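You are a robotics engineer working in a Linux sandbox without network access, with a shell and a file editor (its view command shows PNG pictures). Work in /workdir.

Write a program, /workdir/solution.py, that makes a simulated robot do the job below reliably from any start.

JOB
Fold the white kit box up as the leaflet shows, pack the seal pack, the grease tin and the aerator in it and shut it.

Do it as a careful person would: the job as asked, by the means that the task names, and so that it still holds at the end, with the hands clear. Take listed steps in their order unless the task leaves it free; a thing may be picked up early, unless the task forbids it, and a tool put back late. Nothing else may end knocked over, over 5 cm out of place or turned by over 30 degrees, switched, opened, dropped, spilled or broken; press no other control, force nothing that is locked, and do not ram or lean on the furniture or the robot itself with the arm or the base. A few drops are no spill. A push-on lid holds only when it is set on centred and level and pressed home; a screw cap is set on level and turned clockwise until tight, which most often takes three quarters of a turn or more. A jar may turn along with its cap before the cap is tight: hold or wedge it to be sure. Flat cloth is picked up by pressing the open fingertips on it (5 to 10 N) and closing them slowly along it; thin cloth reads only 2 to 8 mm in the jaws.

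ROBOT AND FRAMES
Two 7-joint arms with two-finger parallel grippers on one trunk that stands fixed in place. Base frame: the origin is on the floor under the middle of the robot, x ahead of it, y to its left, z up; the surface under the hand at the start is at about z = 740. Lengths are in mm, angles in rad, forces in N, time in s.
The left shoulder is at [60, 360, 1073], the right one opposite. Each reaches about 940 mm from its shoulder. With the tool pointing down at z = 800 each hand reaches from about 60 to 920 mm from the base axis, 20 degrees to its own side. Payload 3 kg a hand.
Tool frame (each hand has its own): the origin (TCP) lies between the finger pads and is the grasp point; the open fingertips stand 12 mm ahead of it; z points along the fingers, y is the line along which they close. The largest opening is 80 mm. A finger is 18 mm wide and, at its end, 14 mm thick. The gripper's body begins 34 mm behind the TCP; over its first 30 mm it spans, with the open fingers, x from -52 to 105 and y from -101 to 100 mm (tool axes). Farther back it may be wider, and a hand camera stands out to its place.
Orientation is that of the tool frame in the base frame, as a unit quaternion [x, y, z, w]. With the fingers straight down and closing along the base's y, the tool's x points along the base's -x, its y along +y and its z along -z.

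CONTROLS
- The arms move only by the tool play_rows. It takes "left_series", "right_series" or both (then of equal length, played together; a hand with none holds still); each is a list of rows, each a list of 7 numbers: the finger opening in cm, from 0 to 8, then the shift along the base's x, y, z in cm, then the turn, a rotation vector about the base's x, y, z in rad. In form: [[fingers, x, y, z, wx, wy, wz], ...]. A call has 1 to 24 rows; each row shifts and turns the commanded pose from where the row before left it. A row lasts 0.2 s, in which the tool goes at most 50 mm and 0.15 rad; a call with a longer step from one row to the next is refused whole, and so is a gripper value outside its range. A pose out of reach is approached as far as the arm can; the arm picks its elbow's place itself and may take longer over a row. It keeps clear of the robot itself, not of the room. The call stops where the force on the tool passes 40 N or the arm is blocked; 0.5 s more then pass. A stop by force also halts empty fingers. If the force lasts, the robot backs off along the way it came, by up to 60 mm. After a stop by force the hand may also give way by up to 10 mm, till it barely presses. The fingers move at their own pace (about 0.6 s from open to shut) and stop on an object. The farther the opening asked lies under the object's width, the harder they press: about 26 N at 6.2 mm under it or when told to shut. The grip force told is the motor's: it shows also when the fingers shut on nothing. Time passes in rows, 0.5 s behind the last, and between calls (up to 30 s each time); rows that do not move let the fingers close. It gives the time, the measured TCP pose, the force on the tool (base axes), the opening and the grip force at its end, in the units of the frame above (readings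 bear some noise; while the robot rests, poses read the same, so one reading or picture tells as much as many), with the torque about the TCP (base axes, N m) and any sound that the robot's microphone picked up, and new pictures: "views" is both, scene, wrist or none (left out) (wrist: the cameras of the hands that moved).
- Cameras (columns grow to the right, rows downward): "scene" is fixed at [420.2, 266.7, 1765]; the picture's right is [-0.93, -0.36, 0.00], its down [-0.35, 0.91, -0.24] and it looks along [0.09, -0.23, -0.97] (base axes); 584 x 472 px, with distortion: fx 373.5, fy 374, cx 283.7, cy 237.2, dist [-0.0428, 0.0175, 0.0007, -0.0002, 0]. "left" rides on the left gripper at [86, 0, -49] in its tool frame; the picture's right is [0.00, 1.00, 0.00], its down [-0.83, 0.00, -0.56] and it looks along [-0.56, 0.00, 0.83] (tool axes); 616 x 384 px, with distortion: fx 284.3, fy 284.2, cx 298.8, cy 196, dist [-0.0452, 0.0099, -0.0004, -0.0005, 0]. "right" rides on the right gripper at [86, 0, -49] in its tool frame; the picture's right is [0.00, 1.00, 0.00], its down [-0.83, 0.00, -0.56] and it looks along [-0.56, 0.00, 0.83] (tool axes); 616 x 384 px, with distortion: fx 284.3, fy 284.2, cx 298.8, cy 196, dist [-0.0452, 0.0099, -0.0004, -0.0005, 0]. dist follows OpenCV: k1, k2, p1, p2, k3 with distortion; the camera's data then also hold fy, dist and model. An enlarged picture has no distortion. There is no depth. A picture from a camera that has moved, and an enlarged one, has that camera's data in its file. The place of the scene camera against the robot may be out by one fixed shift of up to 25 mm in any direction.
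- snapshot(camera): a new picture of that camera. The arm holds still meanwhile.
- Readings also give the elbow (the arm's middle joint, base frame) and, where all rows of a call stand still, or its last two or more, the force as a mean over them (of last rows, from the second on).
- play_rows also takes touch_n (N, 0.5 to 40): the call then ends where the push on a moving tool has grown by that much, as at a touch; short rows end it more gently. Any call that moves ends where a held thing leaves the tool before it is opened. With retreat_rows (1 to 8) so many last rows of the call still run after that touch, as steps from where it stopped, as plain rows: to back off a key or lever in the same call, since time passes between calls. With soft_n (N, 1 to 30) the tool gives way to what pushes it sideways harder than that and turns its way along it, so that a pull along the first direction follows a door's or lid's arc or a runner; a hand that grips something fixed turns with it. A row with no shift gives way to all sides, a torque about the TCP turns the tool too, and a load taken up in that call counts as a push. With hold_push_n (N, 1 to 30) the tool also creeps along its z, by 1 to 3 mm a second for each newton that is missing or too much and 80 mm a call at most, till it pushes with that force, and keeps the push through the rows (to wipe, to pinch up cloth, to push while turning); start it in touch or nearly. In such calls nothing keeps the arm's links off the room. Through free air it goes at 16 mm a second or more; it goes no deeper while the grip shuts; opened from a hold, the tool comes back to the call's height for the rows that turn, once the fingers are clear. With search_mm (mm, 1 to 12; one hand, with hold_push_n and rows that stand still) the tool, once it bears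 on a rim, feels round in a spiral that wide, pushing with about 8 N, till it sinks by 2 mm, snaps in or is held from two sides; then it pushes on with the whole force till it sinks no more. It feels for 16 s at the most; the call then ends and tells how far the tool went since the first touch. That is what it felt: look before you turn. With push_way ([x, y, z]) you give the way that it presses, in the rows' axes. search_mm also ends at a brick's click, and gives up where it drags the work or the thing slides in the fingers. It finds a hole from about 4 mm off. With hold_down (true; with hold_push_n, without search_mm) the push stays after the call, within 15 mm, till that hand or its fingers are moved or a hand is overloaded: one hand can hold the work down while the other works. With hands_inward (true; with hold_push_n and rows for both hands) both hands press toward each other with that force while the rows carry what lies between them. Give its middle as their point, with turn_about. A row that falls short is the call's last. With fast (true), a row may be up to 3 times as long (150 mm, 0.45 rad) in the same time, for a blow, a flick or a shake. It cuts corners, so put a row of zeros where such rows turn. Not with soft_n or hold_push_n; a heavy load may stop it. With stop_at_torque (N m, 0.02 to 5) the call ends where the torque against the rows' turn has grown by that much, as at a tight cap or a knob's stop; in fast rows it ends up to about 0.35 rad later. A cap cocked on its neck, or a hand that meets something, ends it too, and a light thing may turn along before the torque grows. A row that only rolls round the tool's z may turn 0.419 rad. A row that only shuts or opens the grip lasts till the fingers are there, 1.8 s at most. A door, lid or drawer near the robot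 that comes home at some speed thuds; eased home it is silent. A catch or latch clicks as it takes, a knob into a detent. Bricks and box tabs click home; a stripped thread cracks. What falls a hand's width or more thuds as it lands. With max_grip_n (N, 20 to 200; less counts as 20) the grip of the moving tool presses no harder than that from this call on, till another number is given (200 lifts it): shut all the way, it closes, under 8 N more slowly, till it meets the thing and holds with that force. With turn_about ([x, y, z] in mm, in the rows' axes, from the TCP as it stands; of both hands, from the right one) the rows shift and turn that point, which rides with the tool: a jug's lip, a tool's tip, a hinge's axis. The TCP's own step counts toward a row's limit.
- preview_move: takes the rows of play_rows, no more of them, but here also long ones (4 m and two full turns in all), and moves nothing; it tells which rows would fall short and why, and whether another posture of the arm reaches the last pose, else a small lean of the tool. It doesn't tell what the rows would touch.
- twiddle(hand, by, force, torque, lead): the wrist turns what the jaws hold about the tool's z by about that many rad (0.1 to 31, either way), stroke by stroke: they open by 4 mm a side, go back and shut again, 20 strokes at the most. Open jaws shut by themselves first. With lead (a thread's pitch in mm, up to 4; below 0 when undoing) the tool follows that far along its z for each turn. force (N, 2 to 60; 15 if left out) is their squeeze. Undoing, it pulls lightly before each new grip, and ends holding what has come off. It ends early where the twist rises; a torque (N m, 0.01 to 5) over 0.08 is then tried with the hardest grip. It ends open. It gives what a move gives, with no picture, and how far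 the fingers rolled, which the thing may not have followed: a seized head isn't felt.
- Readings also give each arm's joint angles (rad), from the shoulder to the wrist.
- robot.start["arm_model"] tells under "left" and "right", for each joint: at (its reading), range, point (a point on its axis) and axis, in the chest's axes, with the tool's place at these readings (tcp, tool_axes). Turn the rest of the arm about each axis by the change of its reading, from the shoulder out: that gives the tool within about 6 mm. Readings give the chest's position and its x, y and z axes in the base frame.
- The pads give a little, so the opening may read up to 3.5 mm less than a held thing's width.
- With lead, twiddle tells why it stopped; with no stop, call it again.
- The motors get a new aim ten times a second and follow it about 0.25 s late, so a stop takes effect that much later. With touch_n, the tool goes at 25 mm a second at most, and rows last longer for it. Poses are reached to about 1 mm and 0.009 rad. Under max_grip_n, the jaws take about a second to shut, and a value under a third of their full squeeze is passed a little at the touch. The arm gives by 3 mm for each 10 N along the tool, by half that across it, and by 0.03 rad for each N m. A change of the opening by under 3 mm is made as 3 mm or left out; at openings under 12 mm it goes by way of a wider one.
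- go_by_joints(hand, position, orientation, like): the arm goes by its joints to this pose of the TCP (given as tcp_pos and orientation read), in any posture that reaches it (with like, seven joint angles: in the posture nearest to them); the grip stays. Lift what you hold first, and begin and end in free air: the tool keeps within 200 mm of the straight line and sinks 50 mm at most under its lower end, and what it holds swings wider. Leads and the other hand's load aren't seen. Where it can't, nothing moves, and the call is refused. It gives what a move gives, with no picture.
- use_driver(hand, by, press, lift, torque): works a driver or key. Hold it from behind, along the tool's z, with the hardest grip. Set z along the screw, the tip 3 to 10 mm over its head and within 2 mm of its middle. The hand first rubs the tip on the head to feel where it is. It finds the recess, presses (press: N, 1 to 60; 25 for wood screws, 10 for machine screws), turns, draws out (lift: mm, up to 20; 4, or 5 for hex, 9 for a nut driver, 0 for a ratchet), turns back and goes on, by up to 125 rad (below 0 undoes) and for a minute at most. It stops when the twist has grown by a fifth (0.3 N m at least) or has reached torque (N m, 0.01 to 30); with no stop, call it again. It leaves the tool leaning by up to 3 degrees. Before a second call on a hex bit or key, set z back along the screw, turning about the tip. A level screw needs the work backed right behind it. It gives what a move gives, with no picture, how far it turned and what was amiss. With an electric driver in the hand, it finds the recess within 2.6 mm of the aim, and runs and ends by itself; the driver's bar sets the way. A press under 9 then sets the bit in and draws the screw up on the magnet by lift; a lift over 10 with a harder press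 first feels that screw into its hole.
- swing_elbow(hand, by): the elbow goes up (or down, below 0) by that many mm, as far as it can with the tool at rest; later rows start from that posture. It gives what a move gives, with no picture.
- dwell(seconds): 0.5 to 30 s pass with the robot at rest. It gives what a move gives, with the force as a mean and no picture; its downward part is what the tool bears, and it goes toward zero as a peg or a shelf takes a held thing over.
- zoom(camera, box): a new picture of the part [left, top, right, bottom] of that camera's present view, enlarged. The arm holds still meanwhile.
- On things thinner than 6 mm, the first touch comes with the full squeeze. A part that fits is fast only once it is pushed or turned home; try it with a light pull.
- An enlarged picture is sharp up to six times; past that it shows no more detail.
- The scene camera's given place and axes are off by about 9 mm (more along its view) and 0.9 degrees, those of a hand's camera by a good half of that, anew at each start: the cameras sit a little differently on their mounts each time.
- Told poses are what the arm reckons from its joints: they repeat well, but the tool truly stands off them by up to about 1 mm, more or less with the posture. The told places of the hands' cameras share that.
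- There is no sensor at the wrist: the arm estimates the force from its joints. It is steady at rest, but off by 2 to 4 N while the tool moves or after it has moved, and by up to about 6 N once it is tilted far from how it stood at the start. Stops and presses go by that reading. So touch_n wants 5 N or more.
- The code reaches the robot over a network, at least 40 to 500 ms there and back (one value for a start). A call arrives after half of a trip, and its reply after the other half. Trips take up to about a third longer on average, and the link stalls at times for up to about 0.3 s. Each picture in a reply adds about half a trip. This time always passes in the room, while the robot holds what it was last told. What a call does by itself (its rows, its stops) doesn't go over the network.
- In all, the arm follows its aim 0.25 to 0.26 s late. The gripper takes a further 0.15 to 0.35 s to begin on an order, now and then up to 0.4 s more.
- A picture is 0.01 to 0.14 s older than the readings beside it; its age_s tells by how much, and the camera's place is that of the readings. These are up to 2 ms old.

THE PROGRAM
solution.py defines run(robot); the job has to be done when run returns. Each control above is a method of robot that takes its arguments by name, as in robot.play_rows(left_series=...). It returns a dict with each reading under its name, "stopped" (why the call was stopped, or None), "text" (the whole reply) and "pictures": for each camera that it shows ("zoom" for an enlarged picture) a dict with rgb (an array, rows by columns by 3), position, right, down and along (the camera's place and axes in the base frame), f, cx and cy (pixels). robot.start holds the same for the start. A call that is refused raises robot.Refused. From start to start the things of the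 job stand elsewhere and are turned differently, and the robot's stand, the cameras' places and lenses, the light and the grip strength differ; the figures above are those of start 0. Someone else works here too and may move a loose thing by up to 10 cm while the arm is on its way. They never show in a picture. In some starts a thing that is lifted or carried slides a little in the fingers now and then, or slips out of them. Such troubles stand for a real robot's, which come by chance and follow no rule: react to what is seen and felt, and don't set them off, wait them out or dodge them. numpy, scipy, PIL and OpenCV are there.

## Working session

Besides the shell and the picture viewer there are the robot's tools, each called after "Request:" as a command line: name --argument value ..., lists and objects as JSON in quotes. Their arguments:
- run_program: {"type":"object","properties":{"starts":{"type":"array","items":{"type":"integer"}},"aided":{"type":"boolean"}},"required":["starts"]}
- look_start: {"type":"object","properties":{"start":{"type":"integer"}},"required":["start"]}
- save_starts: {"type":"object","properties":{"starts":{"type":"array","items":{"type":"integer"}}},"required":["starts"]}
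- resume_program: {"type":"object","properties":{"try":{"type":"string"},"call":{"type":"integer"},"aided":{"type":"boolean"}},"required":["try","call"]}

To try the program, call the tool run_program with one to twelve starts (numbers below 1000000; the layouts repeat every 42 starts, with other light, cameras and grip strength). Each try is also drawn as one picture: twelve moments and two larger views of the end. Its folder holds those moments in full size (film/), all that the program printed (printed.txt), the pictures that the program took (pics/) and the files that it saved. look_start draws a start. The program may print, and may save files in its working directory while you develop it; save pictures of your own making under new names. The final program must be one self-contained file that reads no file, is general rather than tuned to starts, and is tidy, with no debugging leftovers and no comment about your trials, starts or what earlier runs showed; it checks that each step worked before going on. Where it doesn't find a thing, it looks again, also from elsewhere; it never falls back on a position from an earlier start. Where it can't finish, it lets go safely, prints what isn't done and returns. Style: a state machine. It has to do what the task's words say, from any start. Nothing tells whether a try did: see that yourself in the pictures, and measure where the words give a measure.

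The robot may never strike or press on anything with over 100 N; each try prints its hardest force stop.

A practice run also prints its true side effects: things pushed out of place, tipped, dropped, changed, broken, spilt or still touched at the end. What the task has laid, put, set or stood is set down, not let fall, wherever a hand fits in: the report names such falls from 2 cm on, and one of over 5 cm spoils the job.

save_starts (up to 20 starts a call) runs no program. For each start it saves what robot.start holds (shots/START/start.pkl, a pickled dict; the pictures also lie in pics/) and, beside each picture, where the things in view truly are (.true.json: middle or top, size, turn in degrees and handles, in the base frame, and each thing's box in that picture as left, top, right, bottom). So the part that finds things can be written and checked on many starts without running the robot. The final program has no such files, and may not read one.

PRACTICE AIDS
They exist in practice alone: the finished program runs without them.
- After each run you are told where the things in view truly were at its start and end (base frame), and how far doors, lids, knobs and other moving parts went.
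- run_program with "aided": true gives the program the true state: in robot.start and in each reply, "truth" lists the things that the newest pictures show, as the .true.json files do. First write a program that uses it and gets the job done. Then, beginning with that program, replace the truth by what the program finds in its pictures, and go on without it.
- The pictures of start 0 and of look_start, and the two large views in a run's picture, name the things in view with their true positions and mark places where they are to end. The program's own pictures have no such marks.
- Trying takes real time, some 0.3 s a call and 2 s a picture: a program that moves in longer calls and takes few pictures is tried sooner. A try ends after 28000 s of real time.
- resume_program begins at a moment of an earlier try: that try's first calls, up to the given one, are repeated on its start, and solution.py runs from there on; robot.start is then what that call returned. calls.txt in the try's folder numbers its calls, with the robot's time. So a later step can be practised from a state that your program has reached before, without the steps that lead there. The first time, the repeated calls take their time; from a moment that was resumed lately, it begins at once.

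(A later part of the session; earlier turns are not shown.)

```bash
cd /workdir; ls; cd src; wc -l *.py; cat a_head.py b_box.py
```

```text
__pycache__
dev
geo.py
lg.py
m0.png
m1.png
mont.py
pics
pl.sh
pr.sh
runs
shots
solution.py
src
start0
summ.py
   62 a_head.py
   99 b_box.py
  327 c_see.py
  149 d_arms.py
   61 dry.py
  887 e_job.py
   17 qq.py
   11 res.py
   78 z_dev.py
 1691 total
"""Fold the white kit box, pack the seal pack, the grease tin and the aerator, and shut it.

Lengths are in mm, angles in degrees, forces in N. Places on the box are given in the box frame:
its origin is on the bench under the middle of the box floor, X runs away from the robot,
Y toward the lid and Z up. The hand on the front wall's side is "fore", the other one "aft".
"""
import itertools
import math
from collections import Counter, namedtuple

import cv2
import numpy as np
from scipy.optimize import least_squares
from scipy.spatial.transform import Rotation

BENCH = 740.0                       # height of the bench top
CARD = 2.8                          # thickness of the card
TIP = 13.1                          # fingertips ahead of the TCP
FINGER = 14.0                       # thickness of a fingertip
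SIDE_OF = {"left": 1, "right": -1}
OTHER = {"left": "right", "right": "left"}
NEAR, FAR = -1, 1


class Trouble(Exception):
    """A step did not go as it should."""


def vec(*values):
    return np.array(values, float)


UP = vec(0, 0, 1)
SHOULDER = {hand: vec(60, 360 * side) for hand, side in SIDE_OF.items()}
REACH = 770.0                       # from the shoulder, with the fingers straight down on the bench


def sin(angle):
    return math.sin(math.radians(angle))


def cos(angle):
    return math.cos(math.radians(angle))


def unit(v):
    return v / np.linalg.norm(v)


def turn(axis, angle):
    return Rotation.from_rotvec(unit(axis) * math.radians(angle)).as_matrix()


def tool_axes(z, x):
    return np.column_stack([x, np.cross(z, x), z])


def steps(start, end, count):
    """Even steps from start (left out) to end."""
    return np.linspace(start, end, count + 1)[1:]


# ---------------------------------------------------------------------------- the box

SIDE_X, SIDE_HEIGHT, EAR_Y = 91.5, 48.4, 93.2
WALL_Y, WALL_HEIGHT = 96.6, 48.1
LID_LENGTH, WING_X = 182.9, 87.0
FRONT_END, FLAP_END = -196.0, 368.0

Panel = namedtuple("Panel", "parent hinge outward outline")


def both_halves(*half):
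    return list(half) + [(-x, y) for x, y in reversed(half)]


def cut_blank():
    """The panels as they lie in the flat blank, each after the one that it hangs on."""
    panels = {
        "floor": Panel(None, None, None, both_halves((91.5, -96.6), (91.5, 96.6))),
        "front": Panel("floor", (0, -96.6), (0, -1), both_halves((93, -144.5), (93, -96.6))),
        "top": Panel("front", (0, -144.5), (0, -1), both_halves((89, -151.4), (89, -144.5))),
        "inner": Panel("top", (0, -151.4), (0, -1), both_halves(
            (32, -196), (35, -199.2), (65.5, -199.2), (68, -196), (86, -196), (88.5, -151.4))),
        "back": Panel("floor", (0, 96.6), (0, 1), both_halves((91.7, 96.6), (91.7, 144.7))),
        "lid": Panel("back", (0, 144.7), (0, 1), both_halves((87, 144.7), (87, 327.6))),
        "flap": Panel("lid", (0, 327.6), (0, 1), both_halves((82, 327.6), (71, 368))),
    }
    wall = [(91.5, -93.2), (139.7, -93.2), (139.7, 93.2), (91.5, 93.2)]
    wing = [(87, 151), (99, 156), (110.5, 167), (119, 180), (127.2, 196), (127.2, 306.5), (87, 322.3)]
    for s in (NEAR, FAR):
        panels["side", s] = Panel("floor", (91.5 * s, 0), (s, 0), [(s * x, y) for x, y in wall])
        panels["wing", s] = Panel("lid", (87 * s, 0), (s, 0), [(s * x, y) for x, y in wing])
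        for end, tip in ((-1, 152), (1, 149.5)):
            ear = [(94.7, 93.2), (137.7, 93.2), (137.7, tip - 20), (128, tip), (94.7, tip)]
            panels["ear", s, end] = Panel(("side", s), (0, 93.2 * end), (0, end),
                                          [(s * x, end * y) for x, y in ear])
    return panels


def rim_points(outline):
    """Points along an outline and the outward normal at each."""
    corners = np.array([(x, y, CARD / 2) for x, y in outline])
    points, normals = [], []
    for a, b in zip(corners, np.roll(corners, -1, 0)):
        count = round(np.linalg.norm(b - a) / 7)
        normal = np.cross(unit(b - a), UP)
        if cv2.pointPolygonTest(np.float32(outline), tuple(((a + b) / 2 + normal)[:2]), False) > 0:
            normal = -normal
        points += [a + (b - a) * (k + 0.5) / count for k in range(count)]
        normals += [normal] * count
    return corners, np.array(points), np.array(normals)


PANELS = cut_blank()
RIMS = {name: rim_points(panel.outline) for name, panel in PANELS.items()}
PLACE = ("x", "y", "yaw")
SIDES = (("side", FAR), ("side", NEAR))
WINGS = (("wing", FAR), ("wing", NEAR))
FRONT_EARS = (("ear", FAR, -1), ("ear", NEAR, -1))


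class Box:
    """The box's place ("x", "y", "yaw") and the angle of each crease, under its panel's name."""

    def __init__(self, values):
        self.values = values
        yaw = values["yaw"]
        self.origin = vec(values["x"], values["y"], BENCH)
        away = vec(cos(yaw), sin(yaw), 0) * (1 if cos(yaw) > 0 else -1)
        self.axes = np.column_stack([away, vec(-sin(yaw), cos(yaw), 0), UP])

    def __getitem__(self, name):
        return self.values.get(name, 0.0)

    def changed(self, values):
        return Box({**self.values, **values})

    def to_base(self, points):
        return self.origin + np.asarray(points, float) @ self.axes.T

    def to_box(self, points):
        return (points - self.origin) @ self.axes

    def placements(self):
        """For each panel, the matrix and shift that take it from the flat blank to the base frame."""
        placed = {"floor": (self.axes, self.origin)}
        for name, panel in PANELS.items():
            if panel.parent:
                matrix, shift = placed[panel.parent]
                if self[name]:
                    hinge = vec(*panel.hinge, CARD / 2)
                    fold = turn(np.cross(vec(*panel.outward, 0), UP), self[name])
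                    matrix, shift = matrix @ fold, shift + matrix @ (hinge - fold @ hinge)
                placed[name] = matrix, shift
        return placed

    def outlines(self):
        return [RIMS[name][0] @ matrix.T + shift for name, (matrix, shift) in self.placements().items()]
```

```bash
cd /workdir/src; cat c_see.py d_arms.py
```

```text
# ---------------------------------------------------------------------------- seeing

BENCH_COLOUR = vec(130, 91, 64)
MOUNT_SPREAD = vec(5, 5, 5, 0.01, 0.01, 0.01)       # how far a hand camera may sit off: mm, rad


def is_bench(rgb):
    r, g, b = np.moveaxis(rgb, -1, 0)
    return (g > 0.6 * r) & (g < 0.8 * r) & (b > 0.38 * r) & (b < 0.64 * r) & (r > 35)


def is_floor(rgb):
    r, g, b = np.moveaxis(rgb, -1, 0)
    return (g >= 0.8 * r) & (g < 1.02 * r) & (b > 0.45 * r) & (b < 0.78 * r) & (r > 45)


def is_card(rgb):
    r, g, b = np.moveaxis(rgb, -1, 0)
    return (g > 0.85 * r) & (g < 1.1 * r) & (b > 0.68 * r) & (b < 1.15 * r) & (b > 75)


def is_blue(rgb):
    r, g, b = np.moveaxis(rgb, -1, 0)
    return (b > 1.15 * r + 8) & (b > g)


def is_green(rgb):
    r, g, b = np.moveaxis(rgb, -1, 0)
    return (g > 1.08 * r) & (g > 1.2 * b) & (g > 60)


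def fill(mask, polygons):
    for polygon in polygons:
        cv2.fillPoly(mask, [np.int32(np.round(polygon * 16))], 1, shift=4)
    return mask


class View:
    """A hand camera's picture, its colours balanced on the bench top."""

    def __init__(self, hand, picture, mounts):
        self.hand, self.camera, self.mounts = hand, picture, mounts
        self.position = np.array(picture["position"], float)
        self.axes = np.column_stack([picture[k] for k in ("right", "down", "along")])
        rgb = picture["rgb"].astype(np.float32)
        r, g, b = np.moveaxis(rgb, -1, 0)
        brown = (g > 0.58 * r) & (g < 0.82 * r) & (b > 0.38 * r) & (b < 0.66 * r) & (r > 50)
        if brown.sum() > 3000:
            rgb *= np.float32(BENCH_COLOUR / np.median(rgb[brown], axis=0))
        self.rgb = rgb
        self.size = vec(rgb.shape[1], rgb.shape[0])
        self.evidence = np.float32(is_card(rgb)) - np.float32(is_bench(rgb))

    def project(self, points, mount=None):
        """Pixels of points in the base frame, and whether each lies in the picture."""
        mount = self.mounts[self.hand] if mount is None else mount
        camera = self.camera
        p = ((points - self.position) @ self.axes - mount[:3]) @ Rotation.from_rotvec(mount[3:]).as_matrix()
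        depth = np.maximum(p[..., 2], 5.0)
        x, y = p[..., 0] / depth, p[..., 1] / depth
        r2 = np.minimum(x * x + y * y, 2.5)
        k1, k2, p1, p2, k3 = camera["dist"]
        radial = 1 + r2 * (k1 + r2 * (k2 + r2 * k3))
        column = camera["cx"] + camera["f"] * (x * radial + 2 * p1 * x * y + p2 * (r2 + 2 * np.minimum(x * x, r2)))
        row = camera["cy"] + camera["fy"] * (y * radial + 2 * p2 * x * y + p1 * (r2 + 2 * np.minimum(y * y, r2)))
        pixels = np.stack([column, row], -1)
        return pixels, (p[..., 2] > 30) & np.all((pixels > 3) & (pixels < self.size - 4), axis=-1)

    def sample(self, pixels):
        pixels = np.float32(pixels)
        return cv2.remap(self.rgb, pixels[..., 0], pixels[..., 1], cv2.INTER_LINEAR)

    def colours(self, grid):
        """The picture's colour at a grid of points in the base frame; black where it doesn't reach."""
        pixels, seen = self.project(grid)
        return self.sample(pixels) * seen[..., None]

    def silhouette(self, box):
        rims = [np.linspace(outline, np.roll(outline, -1, 0), 4, endpoint=False, axis=1).reshape(-1, 3)
                for outline in box.outlines()]
        pixels = np.clip(self.project(np.vstack(rims))[0], -3000, 3000)
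        return fill(np.zeros(self.rgb.shape[:2], np.uint8), np.split(pixels, np.cumsum([len(r) for r in rims])[:-1]))

    def edges(self, box, reach):
        """Follow the box's silhouette and find the step from card to ground within `reach` pixels of it."""
        names, flat, ahead, outer = [], [], [], []
        for name, (matrix, shift) in box.placements().items():
            _, points, normals = RIMS[name]
            facing = (self.position - matrix @ points[0] - shift) @ matrix[:, 2]
            points = points + UP * math.copysign(CARD / 2, facing)
            names += [name] * len(points)
            flat.append(points)
            ahead.append((points + np.cross(UP, normals)) @ matrix.T + shift)
            outer.append((points + normals) @ matrix.T + shift)
        flat = np.vstack(flat)
        pixels, seen = self.project(place_points(box, names, flat))
        normals = (self.project(np.vstack(ahead))[0] - pixels) @ vec((0, 1), (-1, 0))
        normals /= np.linalg.norm(normals, axis=1, keepdims=True) + 1e-9
        normals *= np.sign(np.sum(normals * (self.project(np.vstack(outer))[0] - pixels), 1, keepdims=True))
        mask = self.silhouette(box)
        for gap in (2.5, 6):
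            beside = np.int32(np.clip(np.round(pixels + gap * normals), 0, self.size - 1))
            seen &= mask[beside[:, 1], beside[:, 0]] == 0
        if not seen.any():
            return Edges([], flat[seen], pixels[seen], normals[seen], np.zeros(0), 0)
        index = np.flatnonzero(seen)
        pixels, normals = pixels[index], normals[index]

        offsets = np.arange(-reach - 5, reach + 7.1, 0.5)
        profile = self.sample(pixels[:, None] + offsets[None, :, None] * normals[:, None])
        card, ground, blue = is_card(profile), is_bench(profile) | is_floor(profile), profile[..., 2]
        k = np.arange(10, len(offsets) - 14)
        drop = blue[:, k - 2] - blue[:, k + 2]
        card &= ~ground | (blue > 1.5 * blue[:, -1:])
        valid = card[:, k - 5] & card[:, k - 3] & (ground[:, k + 8] | ground[:, k + 13]) & ~card[:, k + 5]
        best = np.argmax(np.where(valid, drop, 0), axis=1)
        rows = np.arange(len(best))
        good = valid[rows, best] & (drop[rows, best] > 18)
        around = k[best][:, None] + np.arange(-3, 4)
        slope = np.maximum(blue[rows[:, None], around - 1] - blue[rows[:, None], around + 1], 1e-3) ** 2
        off = np.sum(slope * offsets[around], 1) / slope.sum(1)
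        return Edges([names[i] for i in index[good]], flat[index[good]],
                     (pixels + off[:, None] * normals)[good], normals[good], off[good], len(index))


Edges = namedtuple("Edges", "names flat pixels normals off tried")


def place_points(box, names, flat):
    """Base-frame places of points that are given on the flat blank, each with its panel's name."""
    placed, points, start = box.placements(), np.empty_like(flat), 0
    for name, run in itertools.groupby(names):
        end = start + len(list(run))
        points[start:end] = flat[start:end] @ placed[name][0].T + placed[name][1]
        start = end
    return points


def fit_box(views, box, free, reaches=(10, 5, 2.5), calibrate=False):
    """Move the `free` values of the box, and with `calibrate` the cameras' mounts, onto the edges seen."""
    mounts = views[0].mounts
    hands = sorted(mounts) if calibrate else []
    for reach in reaches:
        found = [(view, view.edges(box, reach)) for view in views]
        start = vec(*[box[name] for name in free])

        def unpack(x):
            tried = dict(mounts, **dict(zip(hands, x[len(free):].reshape(-1, 6) * MOUNT_SPREAD)))
            return box.changed(dict(zip(free, start + x[:len(free)]))), tried

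        def misfit(x):
            moved, tried = unpack(x)
            parts = [x[:len(free)] * 0.05, x[len(free):] * 0.5]
            for view, edges in found:
                pixels = view.project(place_points(moved, edges.names, edges.flat), tried[view.hand])[0]
                parts.append(np.sum((pixels - edges.pixels) * edges.normals, 1))
            return np.concatenate(parts)

        first = np.concatenate([np.zeros(len(free))] + [mounts[hand] / MOUNT_SPREAD for hand in hands])
        box, tried = unpack(least_squares(misfit, first, loss="cauchy", f_scale=reach / 4, max_nfev=12).x)
        box = box.changed({name: np.clip(box[name], -10, 100) for name in free if name not in PLACE})
        mounts.update(tried)
    return box


def support(views, box, panels=None):
    """How many points of the silhouette (of these panels) lie on an edge, and their share of all."""
    hits = tried = 0
    for view in views:
        edges = view.edges(box, 2.5)
        hits += sum(abs(off) < 1.5 and (panels is None or name in panels)
                    for name, off in zip(edges.names, edges.off))
        tried += edges.tried
    return hits, hits / max(tried, 1)


def likeliest(views, boxes, reach=8):
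    """The one of these boxes whose silhouette has the most edge close by."""
    return max(boxes, key=lambda box: sum(np.sum(1 - abs(view.edges(box, reach).off) / (reach + 2))
                                          for view in views))


def cover(views, box):
    """How much card lies within the box's silhouette, less how much bench."""
    return sum(cv2.sumElems(view.evidence * view.silhouette(box))[0] for view in views)


def slide_onto(views, box, free):
    """A coarse search from far off: change the box step by step for as long as more card gets covered."""
    moves = [move for move in ({"x": 1}, {"y": 1}, {"yaw": 0.3}, {"lid": 0.4}, {"back": 0.5, "lid": -0.5})
             if set(move) <= set(free)]
    best = cover(views, box)
    for step in (32, 16, 8, 4):
        while moves:
            boxes = [box.changed({name: box[name] + by * size for name, size in move.items()})
                     for move in moves for by in (step, -step)]
            scores = [cover(views, tried) for tried in boxes]
            if max(scores) <= best:
                break
            best, box = max(scores), boxes[np.argmax(scores)]
    return box


def find_box(views, box, free, seeds):
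    """Fit the box from where it last was, with the likeliest of the seeds' creases; if that is poor, search wider."""
    boxes = [box.changed(seed) for seed in seeds] or [box]
    fits = [fit_box(views, likeliest(views, boxes), free)]
    if support(views, fits[0])[1] < 0.63:
        for start in boxes[::len(boxes) // 4 + 1]:
            slid = slide_onto(views, start, free)
            fits.append(fit_box(views, likeliest(views, [slid] + [slid.changed(seed) for seed in seeds]), free,
                                reaches=(14, 10, 5, 2.5)))
    return max(fits, key=lambda fit: math.prod(support(views, fit)))


def level_grid(xs, ys, height):
    x, y = np.meshgrid(xs, ys, indexing="ij")
    return np.stack([x, y, np.full(x.shape, BENCH + height)], -1)


class BenchMap:
    """A plan of the bench in square cells, put together from several views."""

    CELL = 4.0
    XS, YS = np.arange(200, 1150, CELL), np.arange(-800, 800, CELL)

    def __init__(self, views):
        grid = level_grid(self.XS, self.YS, 1)
        self.points = grid[..., :2]
        colours = [view.colours(grid) for view in views]
        self.bench = np.any([is_bench(c) for c in colours], axis=0)
        self.floor = np.any([is_floor(c) for c in colours], axis=0)
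        self.card = np.any([is_card(c) & (c[..., 2] > 125) for c in colours], axis=0) & ~self.bench

    def footprint(self, polygons):
        corner = vec(self.YS[0], self.XS[0])
        return fill(np.zeros(self.bench.shape, np.uint8), [(p[:, 1::-1] - corner) / self.CELL for p in polygons]) > 0

    def distance_to(self, cells):
        return cv2.distanceTransform(np.uint8(~cells), cv2.DIST_L2, 5) * self.CELL

    def find_blank(self):
        """The flat blank that best matches the card, with bench all round it."""
        pad = 100
        evidence = np.pad(np.float32(self.card) - np.float32(self.bench), pad)
        best, found = -np.inf, None
        for yaw in range(0, 360, 3):
            outlines = Box({"x": 0, "y": 0, "yaw": yaw}).outlines()
            shape = fill(np.zeros((2 * pad + 1,) * 2, np.uint8), [p[:, 1::-1] / self.CELL + pad for p in outlines])
            pattern = 3 * np.float32(shape) - 2 * np.float32(cv2.dilate(shape, np.ones((11, 11), np.uint8)))
            _, score, _, (column, row) = cv2.minMaxLoc(cv2.matchTemplate(evidence, pattern, cv2.TM_CCORR))
            if score > best:
                best, found = score, Box({"x": self.XS[row], "y": self.YS[column], "yaw": yaw})
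        return found

    def survey(self, box, items):
        """Find the bench's front edge, and the part of its top that only the job's things stand on."""
        covered = self.distance_to(self.footprint(box.outlines())) < 10
        for item in items:
            covered |= np.linalg.norm(self.points - item.place, axis=-1) < item.radius + 25
        plain = cv2.morphologyEx(np.uint8(self.bench), cv2.MORPH_CLOSE, np.ones((3, 3), np.uint8))
        plain = cv2.morphologyEx(plain, cv2.MORPH_OPEN, np.ones((7, 15), np.uint8)) > 0
        _, labels, stats, _ = cv2.connectedComponentsWithStats(np.uint8(plain | covered), connectivity=4)
        top = labels == 1 + np.argmax(stats[1:, cv2.CC_STAT_AREA])
        rows = (top & plain).sum(1) + (covered.sum(1) * 0.5) > 0.3 * top.sum(1).max()
        rows &= (top & ~covered & self.floor).sum(1) < 0.4 * (top & ~covered).sum(1)
        self.edge = self.XS[np.argmax(rows)]
        top &= self.points[..., 0] >= self.edge
        self.top = cv2.morphologyEx(np.uint8(top), cv2.MORPH_CLOSE, np.ones((9, 9), np.uint8)) > 0
        self.tall = ~self.top & (self.points[..., 0] > self.edge + 150) & (abs(self.points[..., 1]) < 480)

    def depth(self, y_low, y_high):
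        """Up to which x the bench is free between these two y."""
        blocked = ~self.top[:, (self.YS > y_low) & (self.YS < y_high)].all(1) & (self.XS > self.edge + 150)
        return self.XS[np.argmax(blocked)]


Kind = namedtuple("Kind", "colour yellowish length width face_area slot")
ITEMS = {
    "seal pack": Kind(is_blue, False, 70, 45, (2400, 6500), (0, 35)),
    "grease tin": Kind(is_green, False, 48, 48, (1100, 2700), (35, -40)),
    "aerator": Kind(is_green, True, 24, 24, (110, 750), (-42, -40)),
}
ITEM_HEIGHT = 20.0
Item = namedtuple("Item", "name place heading radius")


def find_items(view, name, middle, span, cell=1.0):
    """All things round `middle` that show whole, with the item's colour and size and bench or card about them."""
    kind = ITEMS[name]
    grid = level_grid(*(np.arange(c - s, c + s, cell) for c, s in zip(middle, span)), ITEM_HEIGHT + 1)
    colours = view.colours(grid)
    mask = cv2.morphologyEx(np.uint8(kind.colour(colours)), cv2.MORPH_CLOSE, np.ones((3, 3), np.uint8))
    unseen = cv2.dilate(np.uint8(colours.sum(-1) == 0), np.ones((5, 5), np.uint8))
    found = []
    for contour in cv2.findContours(mask, cv2.RETR_EXTERNAL, cv2.CHAIN_APPROX_NONE)[0]:
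        face = cv2.fillConvexPoly(np.zeros_like(mask), cv2.convexHull(contour), 1) > 0
        if not kind.face_area[0] < face.sum() * cell ** 2 < kind.face_area[1] or unseen[face].any():
            continue
        around = colours[cv2.dilate(np.uint8(face), np.ones((int(40 / cell),) * 2, np.uint8)) > face]
        red, _, blue = np.median(colours[face & (mask > 0)], axis=0)
        if np.mean(is_bench(around) | is_card(around)) < 0.4 or (red > 1.25 * blue) != kind.yellowish:
            continue
        points = grid[face][:, :2]
        if kind.length == kind.width:
            found.append(Item(name, points.mean(0), None, kind.width / 2))
        else:
            found.append(Item(name, *fit_block(points, view.position, kind), math.hypot(kind.length, kind.width) / 2))
    return found


def fit_block(points, eye, kind):
    """Middle and heading of a block from its silhouette, which holds its top and the sides that show."""
    ways = np.array([(cos(a), sin(a)) for a in range(0, 360, 10)])
    extent = (points @ ways.T).max(0)
    shrink = ITEM_HEIGHT / (eye[2] - BENCH)
    corners = np.array([(a * kind.length / 2, b * kind.width / 2, 0) for a in (-1, 1) for b in (-1, 1)])

    def misfit(x):
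        top = x[:2] + (corners @ turn(UP, x[2]).T)[:, :2]
        return (np.vstack([top, top + (eye[:2] - top) * shrink]) @ ways.T).max(0) + x[3] - extent

    fits = [least_squares(misfit, [*points.mean(0), heading, 0], loss="soft_l1") for heading in (0, 45, 90, 135)]
    x = min(fits, key=lambda fit: fit.cost).x
    return x[:2], x[2]


# ---------------------------------------------------------------------------- moving

Pose = namedtuple("Pose", "position rotation gap", defaults=(None, None, None))


def between(a, b):
    """The shift and the rotation vector that lead from one pose to another."""
    return b.position - a.position, Rotation.from_matrix(b.rotation @ a.rotation.T).as_rotvec()


class Arms:
    """Both arms: turns way points into rows, and keeps the last readings."""

    def __init__(self, robot):
        self.robot = robot
        self.readings = dict(robot.start)
        self.mounts = {hand: np.zeros(6) for hand in SIDE_OF}
        self.aim = {hand: Pose(gap=self.gap(hand)) for hand in SIDE_OF}
        self.clicks = 0
        self.settle(*SIDE_OF)

    def position(self, hand):
        return np.array(self.readings[hand + "_tcp_pos"], float)

    def rotation(self, hand):
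        return Rotation.from_quat(self.readings[hand + "_orientation"]).as_matrix()

    def force(self, hand):
        return np.array(self.readings[hand + "_contact_force"], float)

    def gap(self, hand):
        return self.readings[hand + "_finger_gap"]

    def settle(self, *hands):
        """Count further moves from where these hands truly are."""
        for hand in hands:
            self.aim[hand] = Pose(self.position(hand), self.rotation(hand), self.aim[hand].gap)

    def call(self, control, **arguments):
        try:
            reply = getattr(self.robot, control)(**arguments)
        except self.robot.Refused as refusal:
            raise Trouble(f"the robot refused a move: {refusal}") from refusal
        self.readings.update(reply)
        self.clicks += str(reply.get("heard")).count("click")
        return reply

    def wait(self, seconds):
        self.call("dwell", seconds=seconds)

    def view(self, hand):
        return View(hand, self.call("snapshot", camera=hand)["pictures"][hand], self.mounts)

    def move(self, paths, step=40.0, **options):
        """Take each hand through its way points, in step with the other; None in a Pose keeps that part."""
        aims, rows = {hand: self.aim[hand] for hand in paths}, []
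        for poses in itertools.zip_longest(*paths.values(), fillvalue=Pose()):
            ends = {hand: Pose(*(old if new is None else new for old, new in zip(aims[hand], pose)))
                    for hand, pose in zip(paths, poses)}
            legs = {hand: between(aims[hand], ends[hand]) for hand in paths}
            count = max(1, *(math.ceil(max(np.linalg.norm(shift) / step, np.linalg.norm(twist) / 0.13) - 1e-6)
                             for shift, twist in legs.values()))
            rows += [{hand: Pose(aims[hand].position + shift * t,
                                 Rotation.from_rotvec(twist * t).as_matrix() @ aims[hand].rotation, ends[hand].gap)
                      for hand, (shift, twist) in legs.items()} for t in steps(0, 1, count)]
            aims = ends
        retries = 2
        while rows:
            played, rows = rows[:24], rows[24:]
            if self.play(played, **options) or self.miss(played[-1]) < 1.5:
                continue
            if retries:
                retries -= 1
                if "meet the other arm" in self.readings["text"]:
                    self.spread_elbows()
                rows = played[np.argmin([self.miss(row) for row in played]):] + rows
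            elif self.miss(played[-1]) > 9:
                raise Trouble("a pose was out of reach")

    def play(self, rows, **options):
        """Play poses as the rows of one call; tell whether the arms followed all of them."""
        hands, series = list(rows[0]), {}
        for hand in hands:
            way = [self.aim[hand]] + [row[hand] for row in rows]
            legs = [between(a, b) for a, b in zip(way, way[1:])]
            series[hand + "_series"] = [vec(pose.gap / 10, *shift / 10, *twist).tolist()
                                        for pose, (shift, twist) in zip(way[1:], legs)]
        reply = self.call("play_rows", **series, **options)
        self.aim.update(rows[-1])
        if reply["stopped"]:
            resting = {hand: self.aim[hand] for hand in SIDE_OF if hand not in hands}
            self.settle(*SIDE_OF)
            if "left the tool" in reply["stopped"] and all(self.aim[hand].gap > 0 for hand in hands):
                if resting:
                    self.play([resting])
                return False
            for hand in hands:
                gripping = self.readings[hand + "_finger_force"] > 5
                self.aim[hand] = self.aim[hand]._replace(gap=0.0 if gripping else np.clip(self.gap(hand), 0, 80))
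            raise Trouble(reply["stopped"])
        short = [hand for hand in hands if hand + " hand out of reach" in reply["text"] or
                 np.linalg.norm(self.position(hand) - self.aim[hand].position) > 6 > np.linalg.norm(self.force(hand))]
        self.settle(*short)
        return not short

    def miss(self, row):
        """How far the hands are from these poses; a turn counts as the way of a point 100 mm out."""
        legs = [between(self.aim[hand], pose) for hand, pose in row.items()]
        return max(np.linalg.norm(shift) + 100 * np.linalg.norm(twist) for shift, twist in legs)

    def joints(self, hand):
        return np.array(self.readings[hand + "_joint angles"], float)

    def spread_elbows(self):
        """Lower the elbows that lean outward, which takes the forearms further apart."""
        for hand in SIDE_OF:
            _, pitch, roll = self.joints(hand)[:3]
            if pitch > 0.2 and 0.05 < roll < 1:
                self.call("swing_elbow", hand=hand, by=-45)

    def straighten(self, hand):
        """In free air, bring an elbow that has wandered back to leaning a little outward."""
        joints = self.joints(hand)
        if not 0 < joints[2] < 0.7:
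            self.call("go_by_joints", hand=hand, position=self.position(hand).tolist(),
                      orientation=Rotation.from_matrix(self.rotation(hand)).as_quat().tolist(),
                      like=[-0.15, 0.1, 0.35, 2.3, 0, 0.8, joints[6]])
            self.settle(hand)

    def go(self, hand, *path, **options):
        self.move({hand: path}, **options)

    def touch(self, hand, pose, force):
        """Go gently to a pose; tell whether something stopped the hand on its way."""
        try:
            self.go(hand, pose, step=4, touch_n=force)
        except Trouble:
            if "as much as was asked" not in str(self.readings["stopped"]):
                raise
            return True
        return False

    def shift(self, hand, by, **options):
        self.go(hand, Pose(self.aim[hand].position + by), **options)

    def set_gap(self, hand, gap, **options):
        self.go(hand, Pose(gap=gap), **options)
```

```bash
cd /workdir/src; sed -n 1,450p e_job.py
```

```text
FINGERTIPS = vec(0, 0, TIP)


def upright(hand, spin, lean=0.0):
    """Fingers down, the camera toward the robot and then spun outward; the wrist leans away by `lean`."""
    return turn(vec(0, 1, 0), lean) @ tool_axes(-UP, vec(-cos(spin), SIDE_OF[hand] * sin(spin), 0))


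def lowest_tip(rotation):
    """The lower edge of the fingertips, in the tool frame."""
    return vec(-8 * np.clip(rotation[2, 0] * 10, -1, 1), 0, TIP)


def pad_tip(rotation, facing, gap):
    """The tip of the pad that looks along `facing`, in the tool frame."""
    return vec(0, -gap / 2 * np.sign(facing @ rotation[:, 1]), TIP)


def back_tip(rotation, facing, gap):
    """The tip of the finger's back that looks along `facing`, in the tool frame."""
    return vec(0, (gap / 2 + FINGER) * np.sign(facing @ rotation[:, 1]), TIP)


def lid_point(opening, x, along, above=0.0):
    """A point by the lid, in the box frame, when the back wall is up and the lid `opening` degrees ajar."""
    return vec(x, WALL_Y - along * cos(opening) + above * sin(opening),
               CARD / 2 + WALL_HEIGHT + along * sin(opening) + above * cos(opening))


def pitched(point, angle):
    """A point of the box when the box is tipped forward over the foot of its front wall."""
    foot = vec(0, -98, 0)
    return foot + turn(vec(1, 0, 0), angle) @ (point - foot)


# ---------------------------------------------------------------------------- the job

FRONT_STAGES = [dict(zip(("front", "top", "inner"), angles))
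                for angles in ((0, 0, 0), (20, 4, 4), (45, 8, 6), (51, 30, 12), (51, 56, 35), (51, 56, 60), (90, 70, 108))]
LID_STAGES = [{"back": back, "lid": lid, "flap": flap, **dict.fromkeys(WINGS, wing)} for back, lid, flap, wing in (
    (28, 18, 55, 60), (38, 20, 55, 60), (48, 25, 55, 62), (58, 35, 55, 65), (82, 45, 55, 86), (84, 56, 55, 87),
    (86, 68, 55, 88), (88, 80, 55, 88), (88, 80, 88, 88), (89, 91, 88, 89))]
SURVEY_POSES = ((470, 270, 1130, 0, 12), (560, 400, 1080, 60, 5), (600, 200, 1100, 20, 0), (480, 430, 1100, -20, 15))
WORK_SPACE = vec((-185, -310, 0), (185, -310, 0), (185, 405, 0), (-185, 405, 0))


class Job:
    """One method for each state; it checks its work and returns the next state."""

    def __init__(self, robot):
        self.arms = Arms(robot)
        self.box = self.plan = self.target = None
        self.items = {}
        self.packed = []
        self.folded = set()
        self.tray_held = False
        self.carried = None

    # ---- the box frame

    @property
    def fore(self):
        return "left" if self.box.axes[1, 1] < 0 else "right"

    @property
    def aft(self):
        return OTHER[self.fore]

    def way(self, x, y, z):
        return self.box.axes @ vec(x, y, z)

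    def tilt(self, toward_x=0.0, toward_y=0.0):
        """The turn that leans an upright thing toward +X and then toward +Y."""
        x, y, _ = self.box.axes.T
        return turn(np.cross(UP, y), toward_y) @ turn(np.cross(UP, x), toward_x)

    def stance(self, hand, spin, toward_x=0.0, toward_y=0.0):
        """Fingers down, the camera toward the robot and then spun to the hand's own side; then leant."""
        own = -1 if hand == self.fore else 1
        return self.tilt(toward_x, toward_y) @ tool_axes(-UP, self.way(-cos(spin), own * sin(spin), 0))

    def pose(self, point, rotation, gap=None, on_tool=FINGERTIPS):
        """The pose that brings a point of the tool to a point of the box frame."""
        return Pose(self.box.to_base(point) - rotation @ on_tool, rotation, gap)

    def where(self, hand, on_tool=FINGERTIPS):
        return self.box.to_box(self.arms.position(hand) + self.arms.rotation(hand) @ on_tool)

    def felt(self, hand):
        return self.arms.force(hand) @ self.box.axes

    # ---- small moves and checks

    def raised(self, hand, height):
        position = self.arms.aim[hand].position
        return Pose(vec(*position[:2], max(BENCH + height, position[2] + 15)))

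    def lift(self, *hands, height=90):
        self.arms.move({hand: [self.raised(hand, 0), self.raised(hand, height)] for hand in hands})
        self.arms.settle(*hands)

    def park(self, *hands):
        """Take the hands to where they are out of the way and their cameras see the box."""
        lid_up = self.box["back"] > 0 or self.tray_held
        paths = {}
        for hand in hands:
            own = -1 if hand == self.fore else 1
            point = (0, own * 310, 270) if lid_up else (0, 70 + own * 260, 200)
            paths[hand] = [self.raised(hand, 270 if lid_up else 100), self.pose(point, self.stance(hand, 90), 80)]
        self.arms.move(paths)
        for hand in hands:
            self.arms.straighten(hand)

    def grip_card(self, hand, what):
        self.arms.set_gap(hand, 0)
        self.check_grip(hand, what)

    def check_grip(self, hand, what):
        if not 1.2 < self.arms.gap(hand) < 5.5:
            raise Trouble(f"the {what} is not between the fingers")

    def press_with(self, hand, force):
        """Trim the place of a hand that bears on something until it feels this force."""
        for _ in range(2):
            self.arms.shift(hand, self.box.axes @ np.clip((self.felt(hand) - force) / vec(4, 4, 3.2), -4, 4))

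    def locate(self, free=(), hands=tuple(SIDE_OF), seeds=()):
        """Measure the box's place and the `free` creases; look again from elsewhere if it isn't found."""
        for shift in (None, (-50, 0, 60), (90, 0, 0)):
            if shift:
                self.arms.move({hand: [Pose(self.arms.aim[hand].position + self.way(*shift))] for hand in hands})
            views = [self.arms.view(hand) for hand in hands]
            box = find_box(views, self.box, (() if self.tray_held else PLACE) + tuple(free), seeds)
            hits, share = support(views, box)
            if hits >= 30 and share > 0.38:
                self.box = box
                return views
        raise Trouble("the box was not found")

    def look_over(self):
        """Measure the folded box and its lid from above; return the fore hand's view."""
        ahead = -150 if self.box["back"] > 75 else -85
        places = {self.fore: (20, ahead, 270), self.aft: (20, ahead + 320, 310)}
        self.arms.move({hand: [self.raised(hand, point[2]), self.pose(point, self.stance(hand, 0, 15), 80)]
                        for hand, point in places.items()})
        return self.locate(("back", "lid", "flap", *WINGS), list(places), [{}] + LID_STAGES)[0]

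    def check_unmoved(self, hand):
        """With this hand's camera, make sure that the box still lies where it was measured."""
        views = [self.arms.view(hand)]
        box = fit_box(views, self.box, PLACE)
        if support(views, box)[0] < 15 or np.linalg.norm(box.origin - self.box.origin) > 5:
            raise Trouble("the box has been moved")

    # ---- finding everything

    def survey(self):
        views = []
        for x, y, z, spin, lean in SURVEY_POSES:
            self.arms.move({hand: [Pose(vec(x, y * side, z), upright(hand, spin, lean), 80)]
                            for hand, side in SIDE_OF.items()})
            views += [self.arms.view(hand) for hand in SIDE_OF]
            self.box = fit_box(views, BenchMap(views).find_blank(), PLACE, reaches=(14, 7, 4))
            if all(self.spot(name, views) for name in ITEMS):
                break
        else:
            raise Trouble("not all three things were found")
        views += self.calibration_views()
        self.box = fit_box(views, self.box, PLACE, reaches=(12, 6, 3, 2.5), calibrate=True)
        if support(views, self.box)[1] < 0.7:
            for mount in self.arms.mounts.values():
                mount[:] = 0
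            raise Trouble("the blank was not found, or was moved while it was looked at")
        for name in ITEMS:
            self.spot(name, views)
        self.plan = BenchMap(views)
        self.plan.survey(self.box, self.items.values())
        self.target = self.choose_target()
        return self.clear

    def calibration_views(self):
        """Views of the blank from several sides, which show how the cameras sit on the hands."""
        x, y, _ = self.box.to_base((0, 85, 0))
        x, y = np.clip(x, 520, 640), np.clip(y, -60, 60)
        views = []
        for ahead, aside, z, spin in ((-40, 200, 950, 10), (0, 220, 980, 85), (50, 220, 1000, 160)):
            self.arms.move({hand: [Pose(vec(x + ahead, y + aside * side, z), upright(hand, spin))]
                            for hand, side in SIDE_OF.items()})
            views += [self.arms.view(hand) for hand in SIDE_OF]
        return views

    def spot(self, name, views):
        """Look for an item all over the bench; keep the sighting from the nearest camera."""
        sightings = []
        for view in views:
            for item in find_items(view, name, (640, 0), (330, 680), cell=2.0):
                ring = vec(*item.place, BENCH) + (item.radius + 22) * np.array(
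                    [(cos(a), sin(a), 0) for a in range(0, 360, 10)])
                if is_bench(view.colours(ring[None])).mean() > 0.25:
                    sightings.append((np.linalg.norm(vec(*item.place, BENCH) - view.position), item))
        if sightings:
            self.items[name] = min(sightings, key=lambda sighting: sighting[0])[1]
        return bool(sightings)

    def choose_target(self):
        """Where to fold: square to the bench, between the arms, over the bench and clear of the leaflet."""
        y, edge = 85 * SIDE_OF[self.fore], self.plan.edge
        x = max(edge + 70, min(edge + 108, 590), min(555, self.plan.depth(y - 260, y + 260) - 215))
        return Box({"x": x, "y": y, "yaw": 180 * round(self.box["yaw"] / 180)})

    # ---- making room

    def clear(self):
        """Set aside the items that lie where the blank or the hands have to go."""
        for name, item in self.items.items():
            cell = np.linalg.norm(self.plan.points - item.place, axis=-1).argmin()
            if self.room().flat[cell] < item.radius + 4:
                self.set_aside(name)
                return self.clear
        return self.place

    def room(self):
        """For each cell of the plan, how far it is from the work place and from the blank's way there."""
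        stages = [self.box.changed({k: self.box[k] + (self.target[k] - self.box[k]) * t for k in PLACE})
                  for t in np.linspace(0, 1, 12)]
        outlines = [self.target.to_base(WORK_SPACE)] + [outline for box in stages for outline in box.outlines()]
        return self.plan.distance_to(self.plan.footprint(outlines))

    def hand_for(self, item):
        return self.fore if self.box.to_box(vec(*item.place, 0))[1] < 70 else self.aft

    def set_aside(self, name):
        """Move an item to the nearest free place that is within easy reach."""
        plan, item = self.plan, self.items[name]
        hand = self.hand_for(item)
        reach = np.linalg.norm(plan.points - SHOULDER[hand], axis=-1)
        margins = [self.room() - item.radius - 20, plan.distance_to(~plan.top) - item.radius - 35,
                   plan.distance_to(plan.tall) - 130, reach - 400, 700 - reach]
        margins += [np.linalg.norm(plan.points - other.place, axis=-1) - other.radius - item.radius - 45
                    for other in self.items.values() if other is not item]
        cost = np.linalg.norm(plan.points - item.place, axis=-1) + 50 * sum(np.maximum(-m, 0) for m in margins)
        place = plan.points.reshape(-1, 2)[cost.argmin()]
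        self.arms.go(OTHER[hand], self.raised(OTHER[hand], 260), self.standby(OTHER[hand]))
        self.carry(hand, vec(*place, BENCH), self.pick(name, hand), 40)

    def standby(self, hand):
        return Pose(vec(590, 400 * SIDE_OF[hand], BENCH + 285), upright(hand, 90), 80)

    def place(self):
        """Slide the blank to its working place under both hands' fingertips."""
        arms = self.arms
        self.park(*SIDE_OF)
        self.locate()
        box, target = self.box, self.target
        off = box.origin - target.origin
        twist = target["yaw"] - box["yaw"]
        if -5 < off[0] < 9 and abs(off[1]) < 25 and abs(twist) < 2.5:
            return self.sides
        points = {self.fore: vec(0, -50, CARD), self.aft: vec(0, 240, CARD)}

        def over(height):
            return {hand: [self.pose(point + UP * height, self.stance(hand, 90), 80)] for hand, point in points.items()}

        arms.move(over(100))
        self.check_unmoved(self.aft)
        arms.move(over(14))
        arms.move(over(-2.6), step=4)
        swing = turn(UP, twist)
        goal = target.origin - unit(off) * min(6.0, np.linalg.norm(off))
        arms.move({hand: [Pose(goal + swing @ (arms.aim[hand].position - box.origin), swing @ arms.aim[hand].rotation)]
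                   for hand in points}, step=8)
        self.box = box.changed({k: target[k] for k in PLACE})
        self.lift(*SIDE_OF)
        return self.place

    # ---- side walls and ears

    def hold_down(self, y, force):
        """The aft hand pins the flat lid to the bench."""
        rotation = self.stance(self.aft, 90, 0, 24)

        def at(height):
            return self.pose((0, y, CARD + height), rotation, 80, lowest_tip(rotation))

        self.arms.go(self.aft, at(75))
        self.check_unmoved(self.fore)
        self.arms.go(self.aft, at(16))
        self.arms.go(self.aft, at(-force / 2.8), step=4)
        self.press_with(self.aft, vec(0, 0, force))

    def let_up(self):
        self.arms.shift(self.fore, self.way(0, -90, 10))
        self.park(self.fore)
        self.lift(self.aft)

    def sides(self):
        self.park(*SIDE_OF)
        self.locate(SIDES, seeds=[dict(zip(SIDES, angles)) for angles in itertools.product((0, 25, 55, 82), repeat=2)])
        side = next((side for side in (FAR, NEAR) if self.box["side", side] < 68), None)
        if side is None:
            return self.ears
        self.hold_down(168, 28)
        self.press_with(self.aft, vec(-6 * side, 0, 28))
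        if self.box["side", side] > 15 or self.break_crease(side):
            self.fold_over(side)
        self.let_up()
        return self.sides

    def side_finger(self, side, y):
        """Poses of the fore hand by the place of its pad's tip: outward from a side's crease, and up."""
        rotation = self.stance(self.fore, 90, 3 * side, -18)
        tip = pad_tip(rotation, self.way(-side, 0, 0), 80) + lowest_tip(rotation) - FINGERTIPS

        def at(outward, height):
            return self.pose(((SIDE_X + outward) * side, y - 1.3 * max(0, height - 36), height), rotation, 80, tip)

        def now():
            x, _, z = self.where(self.fore, tip)
            return x * side - SIDE_X, z

        return at, now

    def break_crease(self, side):
        """Press a pad against the flat side's cut edge and lift it by friction; tell whether it came up."""
        arms, hand, push = self.arms, self.fore, 14.0
        at, now = self.side_finger(side, 78)
        arms.go(hand, at(SIDE_HEIGHT + 7, 70), at(SIDE_HEIGHT + 7, 12))
        arms.settle(hand)
        idle = self.felt(hand)
        arms.go(hand, at(SIDE_HEIGHT + 5, -2.5), step=4)
        floor, radius = now()[1], SIDE_HEIGHT - 3
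        for _ in range(4):
            arms.go(hand, at(radius, -3.5), step=3)
            missing = push - (self.felt(hand) - idle)[0] * side
            if missing < 2:
                break
            radius -= min(missing / 2.5, 2.5)
        for start, end in ((0, 10), (10, 22), (22, 48)):
            arms.go(hand, *[at(radius * cos(a) - 2 * sin(a), floor + radius * sin(a) + 2 * cos(a))
                            for a in steps(start, end, (end - start) // 4)])
            pressure = (self.felt(hand) - idle) @ vec(side * cos(end), 0, sin(end))
            if pressure < 2.5:
                break
            radius -= np.clip((push - pressure) / 2.5, -2, 3)
        else:
            arms.wait(2)
        arms.go(hand, at(SIDE_HEIGHT + 3, now()[1] * 0.8), at(SIDE_HEIGHT + 7, 12), step=8)
        return pressure >= 2.5

    def fold_over(self, side):
        """Push a started side far past upright, so that it springs back to about upright."""
        arms, hand = self.arms, self.fore
        at, now = self.side_finger(side, 70)
        start, overlap = 19, 13.8
        arms.go(hand, *[at(SIDE_HEIGHT + 7, z) for z in ((70, 12) if now()[1] > 45 else (12,))])
        arms.settle(hand)
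        arms.go(hand, at(SIDE_HEIGHT + 6, 2), step=5)
        short = SIDE_HEIGHT - overlap
        arms.go(hand, *[at(SIDE_HEIGHT * cos(a) + 1.4 * sin(a) - 2, SIDE_HEIGHT * sin(a) - overlap) if a < 90 else
                        at(short * cos(a) - 0.6 * sin(a), 1.4 + short * sin(a) + 0.6 * cos(a))
                        for a in np.linspace(start, 150, 21)])
        arms.wait(8)
        arms.go(hand, at(now()[0] + 12, SIDE_HEIGHT + 6), at(10, 72), step=10)
        arms.settle(hand)

    def ears(self):
        self.park(*SIDE_OF)
        self.locate(SIDES)
        self.hold_down(285, 24)
        for end, side in itertools.product((-1, 1), (FAR, NEAR)):
            if ("ear", side, end) not in self.folded:
                self.twist_ear(side, end)
        self.let_up()
        return self.front_wall

    def twist_ear(self, side, end):
        arms, hand = self.arms, self.fore
        ahead = self.way(0, end, 0)
        axis = np.cross(ahead, self.way(-side, 0, 0))

        def at(angle, height, gap):
            swing = turn(axis, angle)
            point = vec(SIDE_X * side, EAR_Y * end, height) + 43 * (swing @ ahead) @ self.box.axes
            return self.pose(point, swing @ self.stance(hand, 90), gap)

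        arms.go(hand, at(0, 72, 40))
        arms.settle(hand)
        arms.go(hand, at(0, 30, 40), step=15)
        self.grip_card(hand, "ear")
        arms.go(hand, *[at(a, 31.5, 0) for a in steps(0, 135, 24)])
        arms.wait(8)
        self.check_grip(hand, "ear")
        arms.go(hand, *[at(a, 31.5, 0) for a in steps(135, 84, 8)])
        self.folded.add(("ear", side, end))
        self.box = self.box.changed({("ear", side, end): 80})
        arms.set_gap(hand, 24)
        arms.go(hand, at(84, 72, 24), step=15)

    # ---- the rolled front wall

    def front_wall(self):
        arms = self.arms
        self.park(*SIDE_OF)
        self.locate(SIDES, seeds=FRONT_STAGES)
        arms.go(self.aft, self.side_grip(0, 40, 70))
        self.check_unmoved(self.fore)
        arms.go(self.fore, self.front_finger(-215, 110, 10))
        arms.settle(self.aft)
        arms.go(self.aft, self.side_grip(0, 40), step=15)
        self.grip_card(self.aft, "near side")
        if self.box["top"] + self.box["inner"] < 60:
            self.raise_front_wall()
            self.roll_inner_wall(10)
        elif self.box["front"] < 80:
            self.catch_front_wall()
            self.roll_inner_wall(110)
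        else:
            arms.go(self.aft, self.side_grip(0, 0, -3))
            arms.go(self.fore, *[self.front_finger(-70, height, 0, pad=True) for height in (80, 14)], step=15)
        if not any(self.lock_inner_wall() for _ in range(3)):
            raise Trouble("the front wall's tabs did not click home")
        self.box = self.box.changed({name: 90 for name in ("front", "top", "inner", *SIDES, *FRONT_EARS)})
        arms.set_gap(self.aft, 30)
        self.lift(*SIDE_OF)
        return self.back_wall

    def side_grip(self, angle, gap=0.0, lift=0.0):
        """The aft hand's pose on the near side when the blank is tipped up about the end of its flap."""
        heel, grip, swing = vec(0, FLAP_END, 0), vec(-SIDE_X, 53, 16), self.tilt(0, angle)
        point = heel + (swing @ self.box.axes @ (grip - heel)) @ self.box.axes + UP * lift
        return self.pose(point, swing @ self.tilt(-2.5 * angle) @ self.stance(self.aft, 90, 0, 20), gap)

    def front_finger(self, y, height, lean, gap=50.0, pad=False):
        """A pose of the fore hand by the back of its rear finger, or by the pad of its rear finger."""
        rotation = self.stance(self.fore, 0, 0, -lean)
        tip = pad_tip(rotation, self.way(0, -1, 0), gap) if pad else back_tip(rotation, self.way(0, 1, 0), gap)
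        return self.pose((-55, y, height), rotation, gap, tip)

    def raise_front_wall(self):
        """The aft hand tips the blank up by its near side, so that a finger gets below the front end."""
        arms, fore, aft, finger = self.arms, self.fore, self.aft, self.front_finger
        arms.move({aft: [self.side_grip(3.2)], fore: [finger(-215, 30, 10)]}, step=10)
        arms.settle(fore)
        arms.go(fore, finger(-212, 15.5, 10), step=8)
        arms.go(fore, finger(FRONT_END + 3.5, 15.5, 10), step=4)
        radius, angles = -FRONT_END - WALL_Y, steps(3.2, 0, 6)
        span = FLAP_END + WALL_Y
        arms.move({aft: [self.side_grip(a) for a in angles],
                   fore: [finger(FLAP_END - span * cos(a) - math.sqrt(radius ** 2 - (31.5 - span * sin(a)) ** 2) + CARD,
                                 15.5, 10) for a in angles]})
```

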